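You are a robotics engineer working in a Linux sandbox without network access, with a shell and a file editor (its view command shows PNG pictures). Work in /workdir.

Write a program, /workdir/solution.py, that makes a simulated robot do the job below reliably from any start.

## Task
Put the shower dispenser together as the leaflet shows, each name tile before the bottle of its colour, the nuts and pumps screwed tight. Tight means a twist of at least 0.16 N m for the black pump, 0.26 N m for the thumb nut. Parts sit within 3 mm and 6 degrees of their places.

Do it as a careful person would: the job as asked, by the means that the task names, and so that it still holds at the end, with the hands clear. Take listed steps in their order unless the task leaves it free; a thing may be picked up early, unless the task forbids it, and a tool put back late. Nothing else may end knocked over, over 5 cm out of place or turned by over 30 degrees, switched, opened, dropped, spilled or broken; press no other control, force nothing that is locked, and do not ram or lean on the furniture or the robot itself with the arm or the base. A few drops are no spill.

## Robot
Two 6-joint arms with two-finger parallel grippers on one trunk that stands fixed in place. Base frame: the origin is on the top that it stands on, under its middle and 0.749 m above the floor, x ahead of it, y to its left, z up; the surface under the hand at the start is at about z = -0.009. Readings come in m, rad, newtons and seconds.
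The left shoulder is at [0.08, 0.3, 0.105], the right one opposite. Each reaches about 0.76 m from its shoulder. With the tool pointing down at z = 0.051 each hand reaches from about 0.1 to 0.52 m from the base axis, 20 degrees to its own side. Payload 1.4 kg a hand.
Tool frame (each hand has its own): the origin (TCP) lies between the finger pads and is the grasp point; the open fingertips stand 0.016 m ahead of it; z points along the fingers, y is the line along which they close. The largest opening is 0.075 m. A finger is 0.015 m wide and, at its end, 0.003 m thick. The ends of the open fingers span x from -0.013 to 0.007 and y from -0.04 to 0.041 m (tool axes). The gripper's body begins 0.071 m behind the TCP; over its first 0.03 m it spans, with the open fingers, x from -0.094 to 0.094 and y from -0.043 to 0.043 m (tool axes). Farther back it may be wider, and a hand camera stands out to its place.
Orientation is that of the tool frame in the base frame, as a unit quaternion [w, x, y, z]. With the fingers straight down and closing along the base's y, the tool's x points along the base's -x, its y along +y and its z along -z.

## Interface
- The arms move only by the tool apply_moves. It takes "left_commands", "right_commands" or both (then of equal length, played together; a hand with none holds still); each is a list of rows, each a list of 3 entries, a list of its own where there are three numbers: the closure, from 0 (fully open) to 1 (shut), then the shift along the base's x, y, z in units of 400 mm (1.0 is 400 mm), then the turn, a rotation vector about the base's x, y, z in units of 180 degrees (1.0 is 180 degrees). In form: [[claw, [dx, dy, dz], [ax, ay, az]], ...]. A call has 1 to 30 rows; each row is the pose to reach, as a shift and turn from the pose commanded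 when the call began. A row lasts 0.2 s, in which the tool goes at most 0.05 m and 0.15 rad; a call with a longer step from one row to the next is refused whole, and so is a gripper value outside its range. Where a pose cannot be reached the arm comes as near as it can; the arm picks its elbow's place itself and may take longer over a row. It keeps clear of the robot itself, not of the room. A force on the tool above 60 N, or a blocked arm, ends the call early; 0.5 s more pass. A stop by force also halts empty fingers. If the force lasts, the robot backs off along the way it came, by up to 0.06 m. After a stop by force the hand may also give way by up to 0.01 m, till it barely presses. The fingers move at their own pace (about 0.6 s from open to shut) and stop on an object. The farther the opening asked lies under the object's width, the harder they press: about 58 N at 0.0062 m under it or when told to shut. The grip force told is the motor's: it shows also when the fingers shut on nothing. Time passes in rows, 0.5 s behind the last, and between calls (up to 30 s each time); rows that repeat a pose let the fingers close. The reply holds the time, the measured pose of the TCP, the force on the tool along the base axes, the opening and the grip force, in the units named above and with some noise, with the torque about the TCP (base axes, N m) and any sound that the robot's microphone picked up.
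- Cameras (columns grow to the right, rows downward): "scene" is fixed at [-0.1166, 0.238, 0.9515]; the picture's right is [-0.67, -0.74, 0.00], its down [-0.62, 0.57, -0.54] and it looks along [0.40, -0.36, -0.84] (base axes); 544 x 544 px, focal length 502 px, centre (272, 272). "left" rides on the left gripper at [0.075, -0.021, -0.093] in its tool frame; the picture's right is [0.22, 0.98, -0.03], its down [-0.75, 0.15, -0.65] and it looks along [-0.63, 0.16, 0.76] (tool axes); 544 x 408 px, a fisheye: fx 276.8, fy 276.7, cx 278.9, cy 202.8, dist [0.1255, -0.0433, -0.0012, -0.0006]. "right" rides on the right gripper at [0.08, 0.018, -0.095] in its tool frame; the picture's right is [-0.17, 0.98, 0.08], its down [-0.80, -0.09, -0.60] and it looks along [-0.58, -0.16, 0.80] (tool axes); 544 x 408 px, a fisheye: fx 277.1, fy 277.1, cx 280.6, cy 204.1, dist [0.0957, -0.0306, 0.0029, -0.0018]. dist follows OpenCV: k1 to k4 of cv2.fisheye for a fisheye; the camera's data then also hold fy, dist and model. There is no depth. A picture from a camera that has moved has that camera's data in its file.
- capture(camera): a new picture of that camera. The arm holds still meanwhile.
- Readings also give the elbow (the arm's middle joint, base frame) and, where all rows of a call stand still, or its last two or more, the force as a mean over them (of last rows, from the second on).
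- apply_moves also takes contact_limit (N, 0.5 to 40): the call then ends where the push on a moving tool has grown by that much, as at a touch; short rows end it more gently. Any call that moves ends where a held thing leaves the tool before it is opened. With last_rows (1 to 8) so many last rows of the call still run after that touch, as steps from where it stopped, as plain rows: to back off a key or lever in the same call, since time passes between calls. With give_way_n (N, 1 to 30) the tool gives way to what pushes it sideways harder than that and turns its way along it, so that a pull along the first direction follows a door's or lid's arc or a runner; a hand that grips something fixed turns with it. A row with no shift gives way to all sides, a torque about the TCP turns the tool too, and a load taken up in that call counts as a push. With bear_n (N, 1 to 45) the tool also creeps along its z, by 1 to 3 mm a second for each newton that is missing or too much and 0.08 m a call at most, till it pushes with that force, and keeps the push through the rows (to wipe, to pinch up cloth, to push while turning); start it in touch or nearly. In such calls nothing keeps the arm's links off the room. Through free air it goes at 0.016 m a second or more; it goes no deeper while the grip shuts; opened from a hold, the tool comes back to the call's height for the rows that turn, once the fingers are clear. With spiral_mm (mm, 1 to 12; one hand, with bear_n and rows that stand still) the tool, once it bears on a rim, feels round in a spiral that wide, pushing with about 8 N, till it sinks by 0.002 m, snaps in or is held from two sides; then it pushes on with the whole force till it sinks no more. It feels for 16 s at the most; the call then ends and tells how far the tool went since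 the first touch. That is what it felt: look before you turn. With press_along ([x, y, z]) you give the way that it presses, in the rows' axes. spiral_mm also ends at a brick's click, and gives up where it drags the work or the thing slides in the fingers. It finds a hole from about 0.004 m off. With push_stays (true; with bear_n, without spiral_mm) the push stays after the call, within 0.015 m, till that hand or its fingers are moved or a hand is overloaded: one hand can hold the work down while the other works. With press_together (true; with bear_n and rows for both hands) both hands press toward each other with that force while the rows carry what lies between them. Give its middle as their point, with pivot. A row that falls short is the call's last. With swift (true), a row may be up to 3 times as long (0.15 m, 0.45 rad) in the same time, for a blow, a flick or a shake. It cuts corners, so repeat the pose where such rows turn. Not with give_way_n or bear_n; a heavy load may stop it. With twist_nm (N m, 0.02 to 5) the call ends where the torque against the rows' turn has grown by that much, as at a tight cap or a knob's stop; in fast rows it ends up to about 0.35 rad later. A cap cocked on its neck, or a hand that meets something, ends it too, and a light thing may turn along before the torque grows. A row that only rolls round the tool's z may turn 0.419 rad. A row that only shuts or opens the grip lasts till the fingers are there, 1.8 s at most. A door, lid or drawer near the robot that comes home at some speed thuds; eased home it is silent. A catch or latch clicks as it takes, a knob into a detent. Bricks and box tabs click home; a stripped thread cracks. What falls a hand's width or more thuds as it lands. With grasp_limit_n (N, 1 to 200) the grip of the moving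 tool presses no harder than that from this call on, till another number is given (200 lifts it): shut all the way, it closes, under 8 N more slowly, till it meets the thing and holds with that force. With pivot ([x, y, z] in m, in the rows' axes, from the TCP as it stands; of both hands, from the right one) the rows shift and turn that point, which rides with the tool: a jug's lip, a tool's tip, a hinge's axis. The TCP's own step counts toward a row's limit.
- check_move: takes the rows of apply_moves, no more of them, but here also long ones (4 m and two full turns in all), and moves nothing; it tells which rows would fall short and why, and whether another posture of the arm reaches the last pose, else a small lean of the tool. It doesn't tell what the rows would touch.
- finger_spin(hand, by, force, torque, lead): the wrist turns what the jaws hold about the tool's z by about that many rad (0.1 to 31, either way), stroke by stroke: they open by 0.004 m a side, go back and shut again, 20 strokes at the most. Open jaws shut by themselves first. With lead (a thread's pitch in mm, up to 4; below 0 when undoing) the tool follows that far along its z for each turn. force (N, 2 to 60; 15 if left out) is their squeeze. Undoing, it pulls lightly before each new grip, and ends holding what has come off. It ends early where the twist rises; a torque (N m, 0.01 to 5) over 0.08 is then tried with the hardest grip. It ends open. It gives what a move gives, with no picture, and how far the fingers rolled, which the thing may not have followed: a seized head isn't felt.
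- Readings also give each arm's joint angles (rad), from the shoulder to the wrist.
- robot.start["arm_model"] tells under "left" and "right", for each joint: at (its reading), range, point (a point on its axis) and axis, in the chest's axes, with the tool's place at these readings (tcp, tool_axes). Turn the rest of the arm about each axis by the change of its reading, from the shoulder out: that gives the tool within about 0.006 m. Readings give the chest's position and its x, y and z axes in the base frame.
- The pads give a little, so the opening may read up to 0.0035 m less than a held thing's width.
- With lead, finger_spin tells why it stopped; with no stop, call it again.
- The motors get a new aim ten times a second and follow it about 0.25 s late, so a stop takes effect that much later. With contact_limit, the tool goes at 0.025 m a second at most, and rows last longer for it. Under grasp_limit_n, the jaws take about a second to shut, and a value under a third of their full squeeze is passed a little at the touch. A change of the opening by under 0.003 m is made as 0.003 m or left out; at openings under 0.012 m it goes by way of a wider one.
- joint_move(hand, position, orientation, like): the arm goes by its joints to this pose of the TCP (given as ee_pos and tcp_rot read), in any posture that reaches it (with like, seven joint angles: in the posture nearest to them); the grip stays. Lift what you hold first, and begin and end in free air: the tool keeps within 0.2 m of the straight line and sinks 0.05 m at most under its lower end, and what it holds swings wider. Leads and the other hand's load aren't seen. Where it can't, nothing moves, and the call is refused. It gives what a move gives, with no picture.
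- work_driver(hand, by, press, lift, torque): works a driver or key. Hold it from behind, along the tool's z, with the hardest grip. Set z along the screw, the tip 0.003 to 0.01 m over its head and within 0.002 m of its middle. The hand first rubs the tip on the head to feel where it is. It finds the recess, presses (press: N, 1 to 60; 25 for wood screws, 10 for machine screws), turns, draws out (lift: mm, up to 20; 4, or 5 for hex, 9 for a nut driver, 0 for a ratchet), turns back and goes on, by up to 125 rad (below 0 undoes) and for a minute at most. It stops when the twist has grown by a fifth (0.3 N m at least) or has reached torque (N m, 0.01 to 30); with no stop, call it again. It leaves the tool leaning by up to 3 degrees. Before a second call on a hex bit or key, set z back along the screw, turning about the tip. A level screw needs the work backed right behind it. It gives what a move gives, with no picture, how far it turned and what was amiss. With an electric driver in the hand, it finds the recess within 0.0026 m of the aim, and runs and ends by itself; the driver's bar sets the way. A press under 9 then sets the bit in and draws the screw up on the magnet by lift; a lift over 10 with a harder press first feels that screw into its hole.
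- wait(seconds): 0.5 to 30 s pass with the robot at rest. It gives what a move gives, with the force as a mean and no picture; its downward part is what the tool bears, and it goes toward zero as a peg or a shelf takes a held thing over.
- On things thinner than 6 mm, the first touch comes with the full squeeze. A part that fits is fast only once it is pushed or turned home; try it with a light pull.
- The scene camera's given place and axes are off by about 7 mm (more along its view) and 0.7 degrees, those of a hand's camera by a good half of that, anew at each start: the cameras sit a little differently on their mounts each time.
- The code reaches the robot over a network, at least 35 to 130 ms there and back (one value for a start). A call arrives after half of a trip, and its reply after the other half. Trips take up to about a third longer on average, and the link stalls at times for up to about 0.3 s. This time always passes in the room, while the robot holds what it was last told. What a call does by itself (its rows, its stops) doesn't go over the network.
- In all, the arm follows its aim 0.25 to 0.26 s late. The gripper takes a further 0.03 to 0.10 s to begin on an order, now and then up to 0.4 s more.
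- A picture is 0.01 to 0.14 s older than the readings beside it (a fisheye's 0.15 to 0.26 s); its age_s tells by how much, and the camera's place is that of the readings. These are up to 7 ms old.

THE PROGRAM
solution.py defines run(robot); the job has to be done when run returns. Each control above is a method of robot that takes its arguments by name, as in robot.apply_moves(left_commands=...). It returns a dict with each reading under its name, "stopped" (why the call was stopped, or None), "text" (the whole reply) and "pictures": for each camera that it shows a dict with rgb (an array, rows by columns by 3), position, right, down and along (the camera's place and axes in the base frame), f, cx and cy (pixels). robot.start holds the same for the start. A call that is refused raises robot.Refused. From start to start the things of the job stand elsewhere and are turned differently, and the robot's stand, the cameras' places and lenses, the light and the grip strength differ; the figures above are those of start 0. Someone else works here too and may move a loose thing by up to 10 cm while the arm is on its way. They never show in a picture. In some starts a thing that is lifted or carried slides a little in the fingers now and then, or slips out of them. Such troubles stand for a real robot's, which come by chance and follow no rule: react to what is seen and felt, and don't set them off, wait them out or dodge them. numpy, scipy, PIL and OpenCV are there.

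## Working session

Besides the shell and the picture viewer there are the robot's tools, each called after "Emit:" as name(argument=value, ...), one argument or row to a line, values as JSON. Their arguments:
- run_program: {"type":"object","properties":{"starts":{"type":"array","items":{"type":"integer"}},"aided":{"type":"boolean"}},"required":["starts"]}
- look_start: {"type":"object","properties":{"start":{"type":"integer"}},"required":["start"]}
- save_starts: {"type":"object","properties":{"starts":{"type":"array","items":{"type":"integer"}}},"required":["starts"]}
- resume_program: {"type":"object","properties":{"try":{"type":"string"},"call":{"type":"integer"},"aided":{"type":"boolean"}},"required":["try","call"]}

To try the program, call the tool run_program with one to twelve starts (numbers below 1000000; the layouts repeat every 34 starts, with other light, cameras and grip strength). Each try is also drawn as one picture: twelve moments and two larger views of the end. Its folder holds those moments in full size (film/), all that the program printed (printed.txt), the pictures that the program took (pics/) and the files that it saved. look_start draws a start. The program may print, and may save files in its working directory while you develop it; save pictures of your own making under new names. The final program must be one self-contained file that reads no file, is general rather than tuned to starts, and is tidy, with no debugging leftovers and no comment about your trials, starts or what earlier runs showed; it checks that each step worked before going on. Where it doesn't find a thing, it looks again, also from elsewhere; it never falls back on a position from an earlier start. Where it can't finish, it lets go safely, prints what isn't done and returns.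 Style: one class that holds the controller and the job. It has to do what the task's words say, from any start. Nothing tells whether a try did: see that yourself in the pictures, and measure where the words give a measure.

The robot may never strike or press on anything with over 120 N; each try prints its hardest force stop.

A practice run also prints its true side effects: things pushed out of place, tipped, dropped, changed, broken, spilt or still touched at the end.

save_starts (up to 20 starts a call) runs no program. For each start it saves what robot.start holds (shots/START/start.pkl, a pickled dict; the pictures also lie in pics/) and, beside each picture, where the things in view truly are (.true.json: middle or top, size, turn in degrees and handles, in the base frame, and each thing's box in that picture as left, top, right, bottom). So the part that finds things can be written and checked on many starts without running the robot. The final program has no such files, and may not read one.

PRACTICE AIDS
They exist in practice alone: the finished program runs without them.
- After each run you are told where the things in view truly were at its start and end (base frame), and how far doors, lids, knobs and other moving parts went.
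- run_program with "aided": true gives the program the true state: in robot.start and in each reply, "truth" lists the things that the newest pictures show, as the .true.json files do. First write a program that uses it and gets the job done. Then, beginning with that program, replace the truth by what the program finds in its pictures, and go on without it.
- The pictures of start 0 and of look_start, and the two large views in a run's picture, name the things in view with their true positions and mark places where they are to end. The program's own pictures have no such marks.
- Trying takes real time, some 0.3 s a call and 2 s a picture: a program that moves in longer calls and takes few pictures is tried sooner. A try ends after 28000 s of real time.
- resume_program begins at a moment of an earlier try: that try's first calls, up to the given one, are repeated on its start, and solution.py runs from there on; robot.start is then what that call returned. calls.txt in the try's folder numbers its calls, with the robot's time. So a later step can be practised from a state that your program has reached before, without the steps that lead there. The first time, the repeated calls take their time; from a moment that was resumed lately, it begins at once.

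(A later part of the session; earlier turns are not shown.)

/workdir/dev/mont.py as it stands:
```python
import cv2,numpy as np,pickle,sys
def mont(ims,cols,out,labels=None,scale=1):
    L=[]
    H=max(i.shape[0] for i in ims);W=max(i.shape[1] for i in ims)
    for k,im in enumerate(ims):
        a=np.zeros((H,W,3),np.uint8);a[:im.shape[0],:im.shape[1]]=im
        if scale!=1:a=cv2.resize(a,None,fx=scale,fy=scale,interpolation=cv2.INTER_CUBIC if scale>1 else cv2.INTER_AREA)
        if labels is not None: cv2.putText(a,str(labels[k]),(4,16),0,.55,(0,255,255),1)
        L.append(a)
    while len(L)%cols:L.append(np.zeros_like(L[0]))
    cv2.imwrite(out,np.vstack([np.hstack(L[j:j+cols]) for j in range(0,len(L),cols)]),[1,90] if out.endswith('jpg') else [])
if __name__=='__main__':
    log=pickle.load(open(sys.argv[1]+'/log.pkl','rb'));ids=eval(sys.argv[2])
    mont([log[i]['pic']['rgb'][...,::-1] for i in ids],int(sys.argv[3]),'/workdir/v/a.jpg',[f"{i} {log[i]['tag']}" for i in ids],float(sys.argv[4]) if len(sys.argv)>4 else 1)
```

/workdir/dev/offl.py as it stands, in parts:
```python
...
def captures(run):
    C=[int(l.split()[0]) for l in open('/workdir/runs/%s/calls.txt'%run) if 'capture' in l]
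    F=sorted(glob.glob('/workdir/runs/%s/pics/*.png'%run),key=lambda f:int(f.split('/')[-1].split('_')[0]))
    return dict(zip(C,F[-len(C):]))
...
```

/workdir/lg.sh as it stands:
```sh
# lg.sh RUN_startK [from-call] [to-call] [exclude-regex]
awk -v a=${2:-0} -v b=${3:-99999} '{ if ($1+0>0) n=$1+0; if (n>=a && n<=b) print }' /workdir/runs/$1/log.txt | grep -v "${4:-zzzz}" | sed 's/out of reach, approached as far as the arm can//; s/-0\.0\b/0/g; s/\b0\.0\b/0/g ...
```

```bash
cd /workdir && grep -n "tile" runs/043_start69/log.txt | cut -c1-170 | head -70; ls runs/043_start69 | head -100 | tr '\n' ' '
```

```text
2:118 t292 STOCK s=1.011 cpu 87 [2 1 0] stand: 7 pump holder: 7 tile holder: 7 bar: 7 bottle: 7 8 8 tile: 9 7 8 pump: 7 8 7 nut: 7 7
922:1871 t3969 refit3 tile 0.74 [-0.2 0.3 0.0 | -0.0 0.0 0.2] true off 9 tilt 0/0
923:1871 t3969 refit3 tile 0.74 [-0.1 -0.1 0.0 | -0.0 0.1 -0.0] true off 9 tilt 0/0
924:1877 t3984 refit3 tile 0.51 [-0.8 -0.3 0.0 | -0.0 -0.0 -0.1] true off 8 tilt 0/0
925:1877 t3984 refit3 tile 0.59 [-0.2 0.4 0.0 | 0.0 0.2 0.4] true off 8 tilt 0/0
926:1883 t3994 refit3 tile 0.67 [0.0 0.1 0.0 | -0.0 -0.0 0.3] true off 8 tilt 0/1
927:1883 t3994 refit3 tile 0.68 [-0.0 0.0 0.0 | -0.0 0.0 -0.2] true off 8 tilt 0/1
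928:1883 t3994 TAKE tile left cost 3.6 lean -46 w47 [0.296 0.33  0.006] 
929:1886 t4005 refit1 tile 0.52 [1.9 0.3 -0.7 | 0.0 -0.0 -0.0] true off 6 tilt 0/0
936:1896 t4026 OVER kin 25.3 [1.7 0.1 24.9 | -1.2 0.4 1.8] orange tile (1 1) foot 40 yaw 180 tilt 1
941:1900 t4030 OVER kin 20.6 [2.8 0.5 21.5 | -2.6 0.7 0.7] orange tile (2 2) foot 37 yaw 179 tilt 0
946:1915 t4051 OVER kin 22.8 [0.7 0.4 22.6 | 0.0 -0.3 -0.3] orange tile (-1 2) foot 37 yaw 178 tilt 3
951:1930 t4072 OVER kin 22.3 [-2.0 -0.7 22.4 | 0.3 -0.5 -0.3] orange tile (-3 1) foot 37 yaw 179 tilt 2
956:1945 t4092 OVER kin 20.4 [-0.3 0.2 19.8 | -0.4 1.3 0.9] orange tile (-0 1) foot 35 yaw 179 tilt 2
961:1960 t4113 OVER kin 22.1 [0.9 -1.2 22.9 | -0.9 -0.3 0.3] orange tile (0 1) foot 38 yaw 178 tilt 2
966:1975 t4134 OVER kin 22.3 [1.1 0.2 22.2 | -0.2 0.2 0.1] orange tile (0 3) foot 37 yaw 178 tilt 3
971:1990 t4154 OVER kin 20.2 [-2.0 -0.3 19.9 | 0.5 0.8 0.7] orange tile (-3 1) foot 35 yaw 178 tilt 3
976:2005 t4175 OVER kin 20.6 [-1.4 -0.3 20.0 | 0.1 0.6 0.8] orange tile (-2 2) foot 35 yaw 177 tilt 2
981:2012 t4184 OVER kin 2.7 [-0.7 -1.0 2.8 | -1.7 0.2 2.0] orange tile (-0 1) foot 18 yaw 178 tilt 2
982:2012 t4184 PECK tile mouth 12.1 8 True
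984:2021 t4206 SEATED orange tile (-0 1) foot 16 yaw 179 tilt 0 want foot 16
985:2021 t4206 TAKE tile left cost 8.2 lean -0 w47 [0.255 0.266 0.006] spot [0.159 0.   ]
986:2024 t4218 refit1 tile 0.66 [-0.2 -0.5 0.4 | 0.0 -0.0 0.0] true off 9 tilt 0/0
992:2049 t4264 refit3 tile 0.45 [3.2 0.2 0.0 | 0.1 0.4 0.7] true off 8 tilt 7/0
993:2049 t4264 refit3 tile 0.48 [0.3 -0.1 0.0 | 0.2 0.5 -0.3] true off 7 tilt 7/1
994:2049 t4264 TAKE tile right cost 3.3 lean -46 w47 [0.163 0.001 0.   ] 
995:2053 t4281 refit1 tile 0.43 [1.2 -1.1 0.5 | -0.0 -0.0 -0.0] true off 6 tilt 7/1
1002:2063 t4302 OVER kin 26.4 [-0.5 -1.0 26.9 | -1.3 2.2 0.7] cream tile (-0 -0) foot 42 yaw 1 tilt 2
1007:2066 t4305 OVER kin 22.1 [-3.7 -0.2 22.1 | -1.8 2.6 0.6] cream tile (-4 -0) foot 37 yaw 0 tilt 3
1012:2081 t4325 OVER kin 22.6 [-2.3 -1.3 22.9 | -0.8 0.3 0.4] cream tile (-2 -1) foot 38 yaw 0 tilt 1
1017:2087 t4333 OVER kin 4.9 [0.9 -0.6 4.5 | -0.8 -2.8 -0.1] cream tile (-1 1) foot 19 yaw -1 tilt 3
1018:2087 t4333 PECK tile mouth 12.1 2 True
1020:2097 t4357 SEATED cream tile (0 1) foot 16 yaw 0 tilt 0 want foot 16
1021:2097 t4357 TAKE tile left cost 15.3 lean 35 w47 [0.337 0.394 0.005] 
1022:2102 t4377 refit1 tile 0.62 [0.2 -0.3 -0.2 | 0.0 0.0 -0.0] true off 8 tilt 0/1
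1029:2115 t4417 OVER kin 25.4 [-2.0 -2.7 25.9 | -1.7 0.3 0.7] teal tile (-1 -2) foot 42 yaw 180 tilt 1
1034:2120 t4422 OVER kin 20.4 [2.0 1.1 19.3 | -0.8 1.6 0.1] teal tile (4 1) foot 36 yaw 179 tilt 1
1039:2134 t4440 OVER kin 21.6 [1.0 1.1 21.2 | 0.4 0.8 0.3] teal tile (2 1) foot 38 yaw 179 tilt 2
1044:2148 t4459 OVER kin 21.2 [1.0 -0.4 22.2 | -0.4 -0.6 0.0] teal tile (1 -0) foot 38 yaw 179 tilt 2
1049:2162 t4478 OVER kin 9.9 [-0.3 0.2 11.2 | 0.6 1.4 -1.5] teal tile (0 -0) foot 26 yaw 178 tilt 2
1053:2165 t4480 OVER kin 19.6 [-0.6 -0.1 9.8 | -0.4 0.7 -0.3] teal tile (0 -0) foot 35 yaw 179 tilt 1
1058:2177 t4496 OVER kin 4.3 [1.4 1.1 3.4 | 0.0 0.0 0.2] teal tile (2 1) foot 29 yaw 180 tilt 1
1059:2177 t4496 PECK tile mouth 12.1 4 True
1061:2185 t4513 SEATED teal tile (1 1) foot 16 yaw 180 tilt 17 want foot 16
calls.txt ck_0118_stock.pkl ck_0136_take.pkl ck_0178_take.pkl ck_0219_take.pkl ck_0292_take.pkl ck_0382_take.pkl ck_0609_take.pkl ck_0622_mishap.pkl ck_0707_search.pkl ck_0713_take.pkl ck_0750_mishap.pkl ck_0764_take.pkl ck_0855_search.pkl ck_0862_take.pkl ck_0880_mishap.pkl ck_0895_search.pkl ck_0901_take.pkl ck_1180_take.pkl ck_1199_take.pkl ck_1215_mishap.pkl ck_1235_search.pkl ck_1235_take.pkl ck_1255_take.pkl ck_1407_take.pkl ck_1428_take.pkl ck_1651_search.pkl ck_1657_take.pkl ck_1883_take.pkl ck_2021_take.pkl ck_2049_take.pkl ck_2097_take.pkl ck_2186_end.pkl film film.png log.txt o_0124_refit0.jpg o_0124_refit1.jpg o_0124_refit2.jpg o_0140_refit0.jpg o_0151_held.jpg o_0151_side.jpg o_0154_held.jpg o_0154_side.jpg o_0168_held.jpg o_0168_side.jpg o_0182_refit0.jpg o_0194_held.jpg o_0194_side.jpg o_0197_held.jpg o_0197_side.jpg o_0210_held.jpg o_0210_side.jpg o_0225_refit0.jpg o_0238_held.jpg o_0238_side.jpg o_0241_held.jpg o_0241_side.jpg o_0250_held.jpg o_0250_side.jpg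 o_0256_held.jpg o_0256_side.jpg o_0269_held.jpg o_0269_side.jpg o_0272_held.jpg o_0272_side.jpg o_0277_held.jpg o_0277_side.jpg o_0296_refit0.jpg o_0305_held.jpg o_0305_side.jpg o_0308_held.jpg o_0308_side.jpg o_0323_held.jpg o_0323_side.jpg o_0337_held.jpg o_0337_side.jpg o_0342_held.jpg o_0342_side.jpg o_0357_held.jpg o_0357_side.jpg o_0385_refit0.jpg o_0397_held.jpg o_0397_side.jpg o_0400_held.jpg o_0400_side.jpg o_0413_held.jpg o_0413_side.jpg o_0612_refit0.jpg o_0717_refit0.jpg o_0730_held.jpg o_0730_side.jpg o_0732_held.jpg o_0732_side.jpg o_0739_held.jpg o_0739_side.jpg o_0768_refit0.jpg o_0775_held.jpg o_0862_refit0.jpg o_0862_refit1.jpg 
```

```bash
cd /workdir && cat dev/harness.py && cat dev/offl.py && cat src/45_grips.py
```

```text
from core import *
import traceback
class Rec:
    """robot proxy: counts calls, logs them to log.txt, keeps truth"""
    def __init__(s,r,n=0): s.r=r;s.start=r.start;s.Refused=r.Refused;s.n=n;s.T={};s.f=open('log.txt','a',buffering=1);s.note(r.start);s.clock=0
    def note(s,o):
        for t in o.get('truth') or []:
            for k in list(s.T):
                if k[0]==t['name'] and (t['name'] not in('black pump','thumb nut') or length(np.array(k[1])-t['centre'])<.02):
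                    if length(np.array(k[1])-t['centre'])>.004 and any(w in k[0] for w in('holder','rest','leaflet','stand')): s.log('   MOVED',k[0],k[1],t['centre'],'call',s.n)
                    del s.T[k]
        for t in o.get('truth') or []: s.T[t['name'],tuple(t['centre'])]=t
        if 'truth' in o: s.now=o['truth']
    def log(s,*a): print(*a,file=s.f)
    def __getattr__(s,k):
        def f(**kw):
            if os.path.exists('/workdir/STOP'): raise SystemExit
            s.n+=1
            try: o=getattr(s.r,k)(**kw)
            except s.Refused as e: s.log('   #%d REFUSED'%s.n,k,e);raise
            s.note(o);s.clock=o.get('clock',s.clock)
            x=[l for l in o.get('text','').split('\n') if l and not l.startswith(('left_','right_','clock','chest','left joints','right joints'))]
            x=[l for l in x if k!='capture' and not (l.startswith('Ran ') and len(l)<22) and 'joints allow' not in l and 'torque grew' not in l]
            if x: s.log('   #%d'%s.n,k,' | '.join(x)[:400])
            F=max(length(np.array(o.get(a+'_contact_force',[0.]))) for a in('left','right'))
            if F>14: s.log('   FORCE %.0f call %d'%(F,s.n))
            return o
        return f
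def fmt(g): return '[%s | %s]'%(' '.join('%.1f'%x for x in g[:3]*1e3),' '.join('%.1f'%x for x in g[3:]/DEG))
class Job(DispenserAssembly):
    quick=False
    def log(s,*a): s.robot.log('%d t%.0f'%(s.robot.n,s.robot.clock),*a)
    def save(s,tag,extra=None):
        r=s.robot;s.robot=None;s.reply={k:v for k,v in s.reply.items() if k!='pictures'};s.extra=extra
        pickle.dump((s,r.n,r.T),open('ck_%04d_%s.pkl'%(r.n,tag),'wb'));s.robot=r;s.extra=None
    def shot(s,view,things,tag):
        im=gam(cv2.resize(np.ascontiguousarray(view.rgb[...,::-1]),None,fx=1.5,fy=1.5,interpolation=cv2.INTER_CUBIC))
        for th in things:
            t=outline(view,th.shape,th.pose,s.besides(th))
            for p,a in zip(t.pixels,agreement(t)): cv2.circle(im,tuple(np.round((1.5*p+.25)*4).astype(int)),4,(0,int(255*a),int(255*(1-a))),-1,cv2.LINE_AA,2)
        cv2.imwrite('o_%04d_%s.jpg'%(s.robot.n,tag),im)
    def off(s,th):
        T=[t for t in getattr(s.robot,'now',[]) if KEY[th.kind] in t['name']]
        if not T: return ''
        t=min(T,key=lambda t:length(centre_of(th)[:2]-t['centre'][:2]));return 'true off %.0f tilt %.0f/%.0f'%(1e3*length(centre_of(th)[:2]-t['centre'][:2]),t['tilt'],np.arccos(min(th.pose[2,2],1))/DEG)
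    def refit(s,views,thing,*a,**k):
        p=thing.pose;r=super().refit(views,thing,*a,**k)
        if 0<len(views)<4:
            s.log('refit%d'%len(views),thing.kind,'%.2f'%r,fmt(gap(p,thing.pose)),s.off(thing))
            for i,v in enumerate(views):
                if len(views)==1 or r<.5: s.shot(v,[thing],'refit%d'%i)
        return r
    def see_held(s,arm,views,*a):
        p=arm.part.pose;r=super().see_held(arm,views,*a);T=invert(arm.tool);s.log('held %.2f'%r,fmt(gap(T@p,T@arm.part.pose)))
        for v,tag in zip(views,('held','side')): s.shot(v,[t for t in s.things if t is s.stand or t.seat is not None or t is arm.part],tag)
        return r
    def fit_stand(s,views,*a):
        r=super().fit_stand(views,*a)
        if a[1][0]==.018: return r
        s.log('stand%d %.2f n%d'%(len(views),r.share,r.count),fmt(gap(s.stand.pose,r.pose)),'z %.1f'%(r.pose[2,3]*1e3))
        if r.share<.3 and r.count>60: p=s.stand.pose;s.set_stand(r.pose);s.shot(views[0],[t for t in s.things if t is s.stand or t.seat is not None],'stand');s.set_stand(p)
        return r
    def settle(s,arm,goal,tolerance=.001,point=0*Z,*a):
        n=s.robot.n;P=shift(*point);g=gap(goal@P,arm.tool@P);super().settle(arm,goal,tolerance,point,*a);s.log('settle',s.robot.n-n,fmt(g),'->',fmt(gap(goal@P,arm.tool@P)))
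    def send(s,arm,aims,**k):
        q=arm.q;r=super().send(arm,aims,**k);who=sys._getframe(1).f_code.co_name
        if who=='follow': who=sys._getframe(3).f_code.co_name
        if who in('settle','dip','glide'): pickle.dump((who,arm.name,arm.part.kind if arm.part else '',q,np.array(aims[-2]),np.array(aims[-1]),arm.q,s.sag(arm,q),s.robot.n),open('pulses.pkl','ab'))
        return r
    def over(s,arm,seat,tag,fresh=True):
        if fresh and s.robot.T: s.look(arm)
        s.log(tag,fmt(gap(seat,invert(s.stand.pose)@arm.part.pose)),s.truth(KEY[arm.part.kind],seat))
    def sight(s,arm,seat,*a):
        h=s.height_over(arm,seat)
        super().sight(arm,seat,*a);s.over(arm,seat,'OVER kin %.1f'%(h*1e3),False)
    def hover(s,*a): s.pecks+=1;super().hover(*a)
    pecks=0
    def peck(s,arm,seat,mouth,*a):
        s.pecks=0;r=super().peck(arm,seat,mouth,*a);s.log('PECK',arm.part.kind,'mouth %.1f'%(mouth*1e3),s.pecks,r);return r
    def insert(s,arm,*a):
        r=super().insert(arm,*a)
        if not r: s.log('RETRY',arm.part.kind)
        return r
    def take(s,m,*a):
        s.log('take' if hasattr(m,'angle') else 'TAKE',m.part.kind,m.arm.name,'cost %.1f lean %.0f w%.0f'%(m.cost,np.arctan2(m.grip[2,0],-m.grip[2,2])/DEG,m.width*1e3),m.part.pose[:3,3],'angle %.0f'%(m.angle/DEG) if hasattr(m,'angle') else 'spot %s'%m.spot[:2,3] if m.spot is not None else '')
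        if not hasattr(m,'angle'): s.save('take',m)
        super().take(m,*a);s.log('width %.1f of %.1f'%(m.arm.opening*1e3,m.width*1e3))
    def stroke(s,m):
        r=super().stroke(m);s.log('stroke',m.part.kind,'%.2f'%(m.part.turned/2/np.pi),'RESISTED'*r,s.truth(KEY[m.part.kind],m.part.seat));return r
    def screw(s,part):
        if s.quick and part.kind=='nut':
            m=s.plan_stroke(part,8);s.stroke(m);s.stroke(m);part.tight=True;return
        super().screw(part);s.log('TIGHT',part.kind,'%.2f'%(part.turned/2/np.pi))
    def confirm(s,part):
        seat=part.seat
        try: super().confirm(part)
        finally: s.log('SEATED' if part.seat is not None else 'UNSEATED',s.truth(KEY[part.kind],seat),'want foot %.0f'%(1e3*(seat[2,3]+part.shape.low[2])))
    patience=3;skip=();mishaps=0
    def complete(s,kind):
        s.mishaps=0
        if kind in s.skip: return
        try: super().complete(kind)
        except (TimeoutError,RuntimeError):
            s.log('GIVEUP',kind)
            if kind in('bottle','bar'): raise RuntimeError('gave up')
            s.free_hands()
    def relocate_stand(s):
        s.mishaps+=1
        if s.mishaps>=s.patience: raise TimeoutError
        super().relocate_stand()
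    def advance(s,kind):
        try: super().advance(kind)
        except Exception as e: s.log('MISHAP',kind,e,'@',' '.join(f.name for f in traceback.extract_tb(e.__traceback__) if f.filename.endswith('sol.py')));s.save('mishap');raise
    def free_hands(s):
        try: super().free_hands()
        except Exception as e: s.log('MISHAP free',e);s.save('mishap');raise
    def search(s,views,kind,*a):
        n=s.missing(kind);super().search(views,kind,*a)
        if n and (s.missing(kind) or s.stocked): s.log('SEARCH',kind,len(views),'missing',n,'->',s.missing(kind))
        if n and s.stocked and len(views)<42: s.save('search',views)
    drops=()
    def follow(s,arm,aims):
        key=arm.part and (arm.part.kind,len(s.fitted(arm.part.kind)))
        if key in s.drops and sys._getframe(1).f_code.co_name=='travel' and len(aims)>2:
            s.drops.remove(key);n=np.random.default_rng().integers(1,max(2,int(.75*len(aims))))
            super().follow(arm,aims[:n]);s.log('DROP',key,'row %d/%d'%(n,len(aims)),arm.part.pose[:3,3])
            s.open_to(arm,arm.width+.008);s.robot.wait(seconds=.5);s.open_to(arm,0);aims=aims[n:]
        super().follow(arm,aims)
    stocked=False
    def take_stock(s):
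        super().take_stock();s.stocked=True;s.save('stock');s.log('STOCK s=%.3f cpu %.0f'%(s.scale,time.process_time()),s.order,report(s,list(s.robot.T.values())) if s.robot.T else '')
    def run(s):
        try: super().run()
        finally: s.log('END cpu %.0f'%time.process_time(),{k:s.left_to_do(k) for k in SEATS if s.left_to_do(k)});s.save('end')
    def truth(s,name,seat):
        """true pose in the true stand's frame (mm), relative to the seat"""
        T=list(s.robot.T.values());st=[t for t in T if 'stand' in t['name']];N=[t for t in getattr(s.robot,'now',[]) if name in t['name']]
        if not st or not N: return ''
        st=st[0];S=invert(shift(*st['centre'][:2],st['foot_top_z'][0])@turn('z',st['yaw']*DEG)@shift(*seat[:2,3]));P=lambda t:apply(S,np.array([t['centre']]))[0,:2]
        t=min(N,key=lambda t:length(P(t)));return '%s (%.0f %.0f) foot %.0f yaw %.0f tilt %.0f'%(t['name'].replace('name ',''),*P(t)*1e3,1e3*(t['foot_top_z'][0]-st['foot_top_z'][0]),t['yaw']-st['yaw'],t['tilt'])
def load(ck): return pickle.load(open(sorted(glob.glob('/workdir/runs/'+ck))[0],'rb'))
def begin(robot,ck=None):
    if ck is None: return Job(Rec(robot))
    j,n,T=load(ck);j.robot=Rec(robot,n);j.robot.T=T
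    return j
from harness import *
def captures(run):
    C=[int(l.split()[0]) for l in open('/workdir/runs/%s/calls.txt'%run) if 'capture' in l]
    F=sorted(glob.glob('/workdir/runs/%s/pics/*.png'%run),key=lambda f:int(f.split('/')[-1].split('_')[0]))
    return dict(zip(C,F[-len(C):]))
def view_of(j,f,opening=.045):
    p=json.load(open(f[:-3]+'json'));p['rgb']=cv2.imread(f)[...,::-1];arm=j.arms['right' in f]
    v=make_view(p);r=joint_angles(arm.stated_base,v.pose@invert(arm.stated_camera))
    v.arm,v.opening,v.reading=arm,opening,r;v.pose=tool_pose(arm.base,r+error_terms(r,0)@arm.trim[JOINT_TRIMS])@arm.camera
    v.free,v.blockers=free_mask(v),[];return v
def plain(ck):
    j,n,T=load(ck);j.__class__=DispenserAssembly
    for a in j.arms: a.drag=0.
    for t in j.things:
        if not isinstance(t.failures,list): t.failures=[]
    return j,n,T
# ---------------------------------------------------------------- grips

def hold(height, width, out, cost=0.0, around=0, flip=0):
    """A place for the fingers on a part.

    It has the height of the point held, the part's width there, how far out on the fingers the point lies, a cost,
    and the turns (deg) of the fingers round the part's axis and round its front.
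    """
    return height, width, out, cost, around, flip


# turns: the ways round its axis (deg) in which the part is the same to the fingers.
# leans: of the tool against the part's axis (deg), the best one first; above zero the camera is on top.
# back: how far the open hand stands off. lever: how far from its axis the part has to fit.
# mouths: where it may stick on the way down: the height over its seat, the level on the part that sticks, its play.
# tilts: by how much (deg) its top may lean to the stand's front as it goes in.
GRIPS = {
    "bottle": Record(turns=range(0, 360, 90), tilts=(0,),
                     holds=(hold(0.09, 0.0475, 0), hold(0.07, 0.0475, 0), hold(0.05, 0.0475, 0, 0.5),
                            hold(0.092, 0.0475, 0.012, 3), *(hold(0.12, 0.022, 0.007, 8, way) for way in (0, 30, 60))),
                     leans=(0, -85, -70, -55, -40, -30, -20, -10, 10, 20, 30, 45, 60, 70, 80),
                     back=0.045, weight=0.8, lever=0.024, mouths=((0.02, 0, 0.0012),)),
    "bar": Record(turns=(0, 180), tilts=(0, 2, 4),
                  holds=(hold(0.006, 0.038, 0.0035), hold(0.006, 0.038, 0.008, 6), hold(0.006, 0.038, 0.0115, 8)),
                  leans=(0, -40, -30, -20, -10, 10, 20, 30, 40),
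                  back=0.035, weight=1.5, lever=0.09, mouths=((0.026, 0, 0.0015), (0.017, 0, 0.0011))),
    "nut": Record(turns=range(0, 360, 15), tilts=(0,),
                  holds=(hold(0.0105, 0.026, 0.008), hold(0.0125, 0.026, 0.008, 0.5), hold(0.0145, 0.026, 0.008, 1.5),
                         hold(0.005, 0.026, 0.01, 4), *(hold(0.0075, 0.015, 0.009, 8, way, 90) for way in (90, -90))),
                  leans=(0, -160, -139, -110, -90, -70, -50, -40, -30, -20, -10, 10, 20, 35, 54, 70, 90, 110, 145, 175),
                  back=0.035, weight=0.3, lever=0.007, mouths=((0.0034, 0, 0.001),)),
    "pump": Record(turns=range(0, 360, 12), tilts=(0,),
                   holds=(hold(0.011, 0.031, 0.007), hold(0.005, 0.031, 0.009, 1), hold(0.014, 0.031, 0.01, 0.7),
                          hold(-0.03, 0.0044, 0.008, 4), hold(-0.055, 0.0044, 0.008, 5),
                          hold(-0.078, 0.0044, 0.008, 7), hold(0.04, 0.02, 0.009, 8)),
                   leans=(-60, -130, -115, -100, -88, -80, -70, -48, -36, 36, 48, 60, 72, 84, 100, 115, 130),
                   back=0.04, weight=0.3, lever=0.01, mouths=((0.0935, TUBE_Z, 0.004), (0.0085, 0, 0.0012))),
    "tile": Record(turns=(0, 180), tilts=(0, 3, 6),
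                   holds=(hold(0.026, 0.046, 0.007, 0, 90), hold(0.03, 0.046, 0.009, 0.5, 90),
                          hold(0.027, 0.046, 0.0138, 2, 90), hold(0.028, 0.006, 0.006, 3),
                          hold(0.022, 0.046, 0.0195, 6, 90),
                          *(hold(0.017, 0.034, 0.018, 7, way, 90) for way in (90, -90))),
                   leans=(-35, -115, -100, -85, -72, -60, -53, -46, -25, -15, 0, 15, 25, 35, 46, 53, 70, 85, 100, 115),
                   back=0.035, weight=0.1, lever=0.03, mouths=((0.012, 0, 0.0009),)),
}
# How far a part is raised off the table before it is carried.
LIFT = 0.025
# How far the bar is left to slide down the studs, since the fingertips reach below it.
BAR_SLIDE = 0.008


def grips_of(part, scale):
    """The ways (hold and lean x turn) to hold the part: the tool's poses in its frame, the widths and the costs."""
    spec, solids = GRIPS[part.kind], part.shape.solids
    ways = np.array([(*place, lean * DEG) for place in spec.holds for lean in spec.leans])
    ways[:, :2] *= scale
    height, width, out, cost, around, flip, lean = ways.T[..., None]
    poses = (shift(z=height) @ turn("z", np.array(spec.turns) * DEG) @ turn("y", flip * DEG) @ turn("z", around * DEG)
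             @ turn("y", np.pi + lean) @ shift(0.002, 0, -out))
    out_of_sight = 60 * np.maximum(-height * np.sin(lean) - 0.025, 0)
    edge_on = 12 * np.maximum(1 - np.abs(lean / DEG - 36) / 35, 0) * (part.kind == "tile") * (around > 0)
    costs = np.tile(cost + out_of_sight + edge_on + (np.abs(lean) - np.abs(lean[0])) ** 2, len(spec.turns))
    for row, tools, level, size, end_on in zip(costs, poses, height, width.flat, flip):
        untouched = solids[(solids[:, 0] != 0) | (np.abs(solids[:, 2] - level) > solids[:, 5] + 1e-6 + end_on)]
        for bodies, opening, margin in ((solids, size + SPARE, 0.003), (untouched, size, 0.0048 * scale)):
            balls = carry(tools, hand_balls(0, opening)).reshape(-1, 4)
            free = distance_to(bodies, balls[:, :3]) - balls[:, 3]
            row[free.reshape(len(row), -1).min(1) < margin] = np.inf
    return poses, np.broadcast_to(width, costs.shape), costs


def squeeze(free, snug, least, price):
    """The cost of so little room: 5 where it is snug, then up to the price more, and infinite under the least."""
    cost = 5 * snug / np.maximum(free, snug) + price * np.maximum(snug - free, 0) / (snug - least)
    return np.where(free > least, cost, np.inf)


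def rise_of(part, scale):
    """How far over its seat the part is lined up."""
    return GRIPS[part.kind].mouths[0][0] * scale + 0.011
```

```bash
cd /workdir && ./lg.sh 043_start69 2097 2200 && ls runs/043_start69/pics | tail -8 && cat m.py && cat src/30_vision.py
```

```text
2097 t4357 stand2 0.74 n405 [-2.5 -1.0 -0.8 | -0.3 0 0.2] z -0.5
2097 t4357 SEATED cream tile (0 1) foot 16 yaw 0 tilt 0 want foot 16
2097 t4357 TAKE tile left cost 15.3 lean 35 w47 [0.337 0.394 0.005] 
2102 t4377 refit1 tile 0.62 [0.2 -0.3 -0.2 | 0 0 0] true off 8 tilt 0/1
2102 t4377 settle 0 [-0.5 1.9 0.3 | 0.6 -0.3 0.1] -> [-0.5 1.9 0.3 | 0.6 -0.3 0.1]
2106 t4383 settle 3 [2.1 1.0 2.3 | 0.5 -0.2 -0.1] -> [0.1 0.2 0.4 | 0.4 0.8 0.1]
2107 t4385 width 45.6 of 46.5
2115 t4417 stand1 0.64 n158 [0.8 0.3 -0.2 | 0 0 0] z -0.7
2115 t4417 stand1 0.52 n221 [1.3 -0.7 1.1 | 0 -0.1 -0.4] z 0.4
2115 t4417 held 0.67 [-0.5 -0.3 -0.7 | 0.6 -1.6 -0.4]
2115 t4417 OVER kin 25.4 [-2.0 -2.7 25.9 | -1.7 0.3 0.7] teal tile (-1 -2) foot 42 yaw 180 tilt 1
2118 t4422 settle 3 [-2.3 4.2 6.9 | 1.8 1.7 0.7] -> [0.4 -1.5 1.5 | 1.7 0.8 0.3]
2120 t4422 stand1 0.66 n129 [-0.2 0 0.2 | -0.1 0.1 -0.1] z -0.5
2120 t4422 stand1 0.51 n211 [1.5 -0.6 1.2 | 0.1 -0.1 -0.4] z 0.6
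2120 t4422 held 0.72 [-0.5 -0.8 0.6 | 0.8 0 0.7]
2120 t4422 OVER kin 20.4 [2.0 1.1 19.3 | -0.8 1.6 0.1] teal tile (4 1) foot 36 yaw 179 tilt 1
2129 t4435 settle 9 [0.6 -1.3 3.7 | 2.3 0.5 0.2] -> [-0.1 -0.3 1.1 | 2.4 0.6 0.7]
2134 t4440 stand1 0.69 n131 [-0.2 -0.2 0 | 0 0 -0.2] z -0.6
2134 t4440 stand1 0.51 n214 [1.4 -0.4 0.8 | 0.1 0 -0.4] z 0.3
2134 t4440 held 0.67 [-0.3 -0.5 0.3 | 0.9 0.1 0.4]
2134 t4440 OVER kin 21.6 [1.0 1.1 21.2 | 0.4 0.8 0.3] teal tile (2 1) foot 38 yaw 179 tilt 2
2143 t4453 settle 9 [0.4 -0.6 5.6 | 1.3 -0.5 0.3] -> [0.2 -0.4 0.7 | 1.6 -0.5 0.8]
2148 t4459 stand1 0.70 n132 [-0.2 0 0.3 | 0 0 -0.2] z -0.3
2148 t4459 stand1 0.51 n213 [1.5 -0.4 0.6 | 0.1 -0.1 -0.2] z 0.3
2148 t4459 held 0.66 [0.9 0.6 -1.0 | -0.7 -0.4 -0.2]
2148 t4459 OVER kin 21.2 [1.0 -0.4 22.2 | -0.4 -0.6 0] teal tile (1 -0) foot 38 yaw 179 tilt 2
2157 t4472 settle 9 [0.1 -0.1 6.6 | 0.1 0.6 1.8] -> [-0.3 -0.2 1.2 | 1.8 0.4 0.4]
2162 t4478 stand1 0.65 n137 [0.8 0.9 -0.9 | 0 0 0.1] z -1.2
2162 t4478 stand1 0.53 n215 [0.8 -0.8 1.4 | 0.1 -0.1 -0.4] z 0.2
2162 t4478 held 0.70 [0.7 0.8 0 | -0.8 0.6 -0.2]
2162 t4478 OVER kin 9.9 [-0.3 0.2 11.2 | 0.6 1.4 -1.5] teal tile (0 -0) foot 26 yaw 178 tilt 2
2165 t4480 stand1 0.71 n135 [-1.0 -0.5 0.4 | 0 0 -0.3] z -0.7
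2165 t4480 stand1 0.52 n215 [1.7 -0.1 0.8 | 0 -0.1 -0.2] z 0.1
2165 t4480 held 0.75 [-5.7 -0.3 7.4 | 0 -0.4 0.5]
2165 t4480 OVER kin 19.6 [-0.6 -0.1 9.8 | -0.4 0.7 -0.3] teal tile (0 -0) foot 35 yaw 179 tilt 1
2173 t4492 settle 8 [-0.6 2.1 -5.8 | 1.4 0.3 -0.4] -> [-0.1 -0.3 0.9 | -0.1 0 0]
2177 t4496 stand1 0.70 n125 [0 -0.3 0.1 | 0 0 -0.1] z -0.6
2177 t4496 stand1 0.51 n213 [1.9 0 0.8 | 0.1 -0.1 -0.2] z 0.2
2177 t4496 held 0.73 [-0.5 -0.1 0.7 | 0.2 0.1 -0.1]
2177 t4496 OVER kin 4.3 [1.4 1.1 3.4 | 0 0 0.2] teal tile (2 1) foot 29 yaw 180 tilt 1
2177 t4496 PECK tile mouth 12.1 4 True
2185 t4513 stand2 0.60 n248 [0.3 1.1 0.2 | 0.1 0.1 -0.1] z -0.3
2185 t4513 SEATED teal tile (1 1) foot 16 yaw 180 tilt 17 want foot 16
2186 t4521 END cpu 451 {}
981_left.json
981_left.png
982_right.json
982_right.png
995_left.json
995_left.png
996_right.json
996_right.png
import sys,glob,cv2
sys.path.insert(0,'/workdir/dev');from mont import mont
F=[f for a in sys.argv[3:] for f in sorted(glob.glob('/workdir/runs/'+a))]
mont([cv2.imread(f) for f in F],int(sys.argv[1]),'/workdir/v/a.jpg',[f.split('start')[1][:-4] for f in F],float(sys.argv[2]))
# ---------------------------------------------------------------- pictures

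def make_view(picture):
    """A picture with its lens and its camera's pose as the robot reads it."""
    pose = shift(*picture["position"])
    left, _, right = np.linalg.svd(np.c_[picture["right"], picture["down"], picture["along"]])
    pose[:3, :3] = left @ right
    return Record(rgb=cv2.GaussianBlur(np.asarray(picture["rgb"], np.uint8), (0, 0), 0.6), pose=pose,
                  focal=np.array([picture["f"], picture["fy"]]),
                  centre=np.array([picture["cx"], picture["cy"]]), bend=np.r_[picture["dist"][::-1], 1])


def project(view, points):
    local = (points - view.pose[:3, 3]) @ view.pose[:3, :3]
    aside = length(local[..., :2]) + 1e-12
    angle = np.arctan2(aside, local[..., 2])
    radius = angle * np.polyval(view.bend, np.minimum(angle ** 2, 2))
    return local[..., :2] * (radius / aside)[..., None] * view.focal + view.centre


def sample(image, pixels, mode=cv2.INTER_LINEAR):
    """The image at an array of pixel positions; zero outside it."""
    if not pixels.size:
        return np.zeros(pixels.shape[:-1] + image.shape[2:], image.dtype)
    values = cv2.remap(image, pixels.astype(np.float32).reshape(len(pixels), -1, 2), None, mode)
    return values.reshape(pixels.shape[:-1] + image.shape[2:])


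def free_mask(view):
    """Non-zero where the picture shows neither the hand nor its own border."""
    mask = np.zeros(view.rgb.shape[:2], np.uint8)
    mask[3:-3, 3:-3] = 1
    rows, columns = np.indices(mask.shape)
    mask[np.hypot(columns - view.centre[0], rows - view.centre[1]) > 1.1 * view.focal[0]] = 0
    tool, opening = view.pose @ invert(view.arm.camera), view.opening
    sections = ((0.016, -0.006, 0.003), (-0.012, -0.03, 0.008), (-0.06, -0.075, 0.028), (-0.08, -0.075, 0.028))
    hulls = [[(x, sign * (opening / 2 + y), z) for z, back, thick in pair for x in (back, 0.0055) for y in (0, thick)]
             for sign in (1, -1) for pair in zip(sections, sections[1:])]
    hulls.append(list(itertools.product((-0.1, 0.005), (-0.06, 0, 0.06), (-0.06, -0.2))))
    for hull in hulls:
        outline = cv2.convexHull(project(view, apply(tool, np.array(hull))).round().astype(np.int32))
        cv2.fillConvexPoly(mask, outline, 0)
    return cv2.erode(mask, np.ones((5, 5), np.uint8))


def in_sight(view, points, blockers=()):
    """Which points the view shows, given things that may hide them."""
    seen, blockers = sample(view.free, project(view, points), cv2.INTER_NEAREST) > 0, [*blockers, *view.blockers]
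    if seen.any() and blockers:
        eye, middle = view.pose[:3, 3], points[seen].mean(0)
        centres = np.array([centre_of(thing) for thing in blockers]) - eye
        along = np.clip(centres @ unit(middle - eye), 0, length(middle - eye))
        aside = length(centres - along[:, None] * unit(middle - eye)) - length(points[seen] - middle).max()
        for thing, distance in zip(blockers, aside):
            if distance < thing.shape.radius:
                seen[seen] = ~hidden_by(thing.shape, thing.pose, eye, points[seen], 0.001)
    return seen


def outline(view, shape, pose, blockers=()):
    """The shape's visible edge points, their outward normals in the picture and their contrasts."""
    eye = (view.pose[:3, 3] - pose[:3, 3]) @ pose[:3, :3]
    points, tangent, face, beyond, rounding, contrast = np.split(shape.edges, [3, 6, 9, 12, 13], 1)
    toward = unit(eye - points)
    outward = np.cross(tangent, toward)
    crease = (dot(beyond, toward) > 0) & (dot(beyond, face) < 0.5)
    seen = (dot(face, toward) >= 0) & (length(outward) > 0.3) & ~(crease & (rounding[:, 0] > 0))
    seen &= ~(crease & ((dot(beyond, toward) > dot(face, toward)) | contrast.any(1)))
    outward = unit(outward)
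    local = points + rounding * outward
    world = apply(pose, local)
    seen[seen] = in_sight(view, world[seen], blockers)
    seen[seen] = ~hidden_by(shape, pose, view.pose[:3, 3], world[seen], -0.0018)
    pixels = project(view, world[seen])
    along = unit(project(view, apply(pose, local[seen] + 1e-4 * tangent[seen])) - pixels)
    return Record(view=view, points=local[seen], pixels=pixels, along=along,
                  normals=along[:, ::-1] * [-1, 1], contrast=contrast[seen], index=np.flatnonzero(seen))


def edge_strength(trace, offsets):
    """For each edge point, how much the picture looks like that edge at offsets along its normal."""
    steps = np.r_[offsets[0] - 1, offsets[0] - 0.5, offsets, offsets[-1] + 0.5, offsets[-1] + 1]
    pixels = trace.pixels[:, None] + steps[:, None] * trace.normals[:, None]
    lanes = np.array([sample(trace.view.rgb, pixels + k * trace.along[:, None]) for k in (-1.5, 0, 1.5)], np.float32)
    lanes /= lanes.mean((0, 2), keepdims=True) + 20
    profile = lanes.mean(0)
    across = profile[:, :-4] - profile[:, 4:]
    lengthwise = length(lanes[0] - lanes[2])[:, 2:-2] / 1.5
    strength = np.where(trace.contrast.any(1)[:, None], dot(across, trace.contrast[:, None]), length(across))
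    free = sample(trace.view.free, pixels[:, 2:-2], cv2.INTER_NEAREST)
    return np.maximum(strength - lengthwise, 0) * free


def edge_candidates(trace, reach, keep=3):
    """Offsets (px) and weights of the best few edges near each edge point."""
    offsets = np.arange(-np.ceil(reach), np.ceil(reach) + 0.1, 0.5)
    strength = edge_strength(trace, offsets)
    before, at, after = strength[:, :-2], strength[:, 1:-1], strength[:, 2:]
    peaks = np.where((at > before) & (at >= after) & (np.minimum(before, after) > 0), at, 0)
    places = offsets[1:-1] + 0.25 * (after - before) / np.maximum(2 * at - before - after, 1e-6) * (peaks > 0)
    best = np.argsort(-peaks, 1)[:, :keep]
    peaks = np.take_along_axis(peaks, best, 1)
    weights = peaks ** 2 / (peaks ** 2 + 0.06 ** 2) * np.sqrt(peaks / (peaks[:, :1] + 1e-9))
    return np.take_along_axis(places, best, 1), weights


def agreement(trace):
    """For each edge point, from 0 to 1, how well an edge in the picture bears it out."""
    places, weights = edge_candidates(trace, 3)
    return (weights * np.exp(-(places / 1.3) ** 2)).max(1)


def fit_outline(views, shape, pose, spread, reaches, blockers=(), growth=0.0):
    """Move the shape until its outline lies on edges of the pictures.

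    spread (6 x n) spans the likely steps from the given pose, and growth is the likely
    change in size; reaches (m) says how far to look for edges in each round. Gives the
    pose, the factor in size, the number of edge points in sight, and the share found of
    all of them and of those whose contrast is known.
    """
    spread = np.block([[spread, np.zeros((6, 1))], [np.zeros(spread.shape[1]), growth]])
    moved = np.zeros(spread.shape[1])
    start, pieces = pose, [(shape.solids, shape.edges)]
    for reach in reaches:
        traces = [t for t in (outline(v, shape, pose, blockers) for v in views) if len(t.points) > 3]
        if not traces:
            break
        for trace in traces:
            world = apply(pose, trace.points)
            span = max(2.0, reach * trace.view.focal[0] / length(world - trace.view.pose[:3, 3]).mean())
            trace.places, trace.weights = edge_candidates(trace, span)
            slope = dot(project(trace.view, world + 1e-4 * np.eye(3)[:, None]) - trace.pixels, trace.normals).T / 1e-4
            lever = world - pose[:3, 3]
            trace.slope = np.c_[slope, np.cross(lever, slope), dot(lever, slope)] @ spread
            trace.span = np.full((len(world), 1), span)
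        slope, places, weights, span = (np.vstack([getattr(t, name) for t in traces])
                                        for name in ("slope", "places", "weights", "span"))
        step = np.zeros_like(moved)
        for share in (0.7, 0.5, 0.35, 0.25, 0.25):
            width = np.maximum(share * span, 0.7)
            pull = weights * np.exp(-0.5 * ((places - (slope @ step)[:, None]) / width) ** 2)
            pull /= (pull.sum(1, keepdims=True) + 0.3) * width ** 2
            step = np.linalg.solve(slope.T @ (slope * pull.sum(1)[:, None]) + np.eye(len(step)),
                                   slope.T @ dot(pull, places) - moved)
        moved += step
        pose, shape = nudge(start, spread[:6] @ moved), make_shape(pieces, 1 + spread[6] @ moved)
    traces = [outline(view, shape, pose, blockers) for view in views]
    found, marked = np.hstack([(agreement(trace), trace.contrast.any(1)) for trace in traces] + [([], [])])
    return Record(pose=pose, factor=1 + spread[6] @ moved, count=len(found), share=found.sum() / (len(found) + 5),
                  marked_share=found @ marked / (marked.sum() + 5))
```

```bash
cd /workdir && python m.py 2 1.0 '043_start69/o_216[25]*' '043_start69/o_2177*' && cd dev && python - <<'E'
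from offl import *
C=captures('043_start69');print({k:v.split('/')[-1] for k,v in C.items() if k>2150})
from mont import mont
mont([gam(cv2.resize(cv2.imread(C[k]),None,fx=1.6,fy=1.6,interpolation=cv2.INTER_CUBIC)) for k in C if k>2177],2,'/workdir/v/b.jpg')
E
```

```text
{2161: '2241_left.png', 2162: '2242_right.png', 2164: '2244_left.png', 2165: '2245_right.png', 2176: '2256_left.png', 2177: '2257_right.png', 2183: '2263_left.png', 2185: '2265_left.png'}
```

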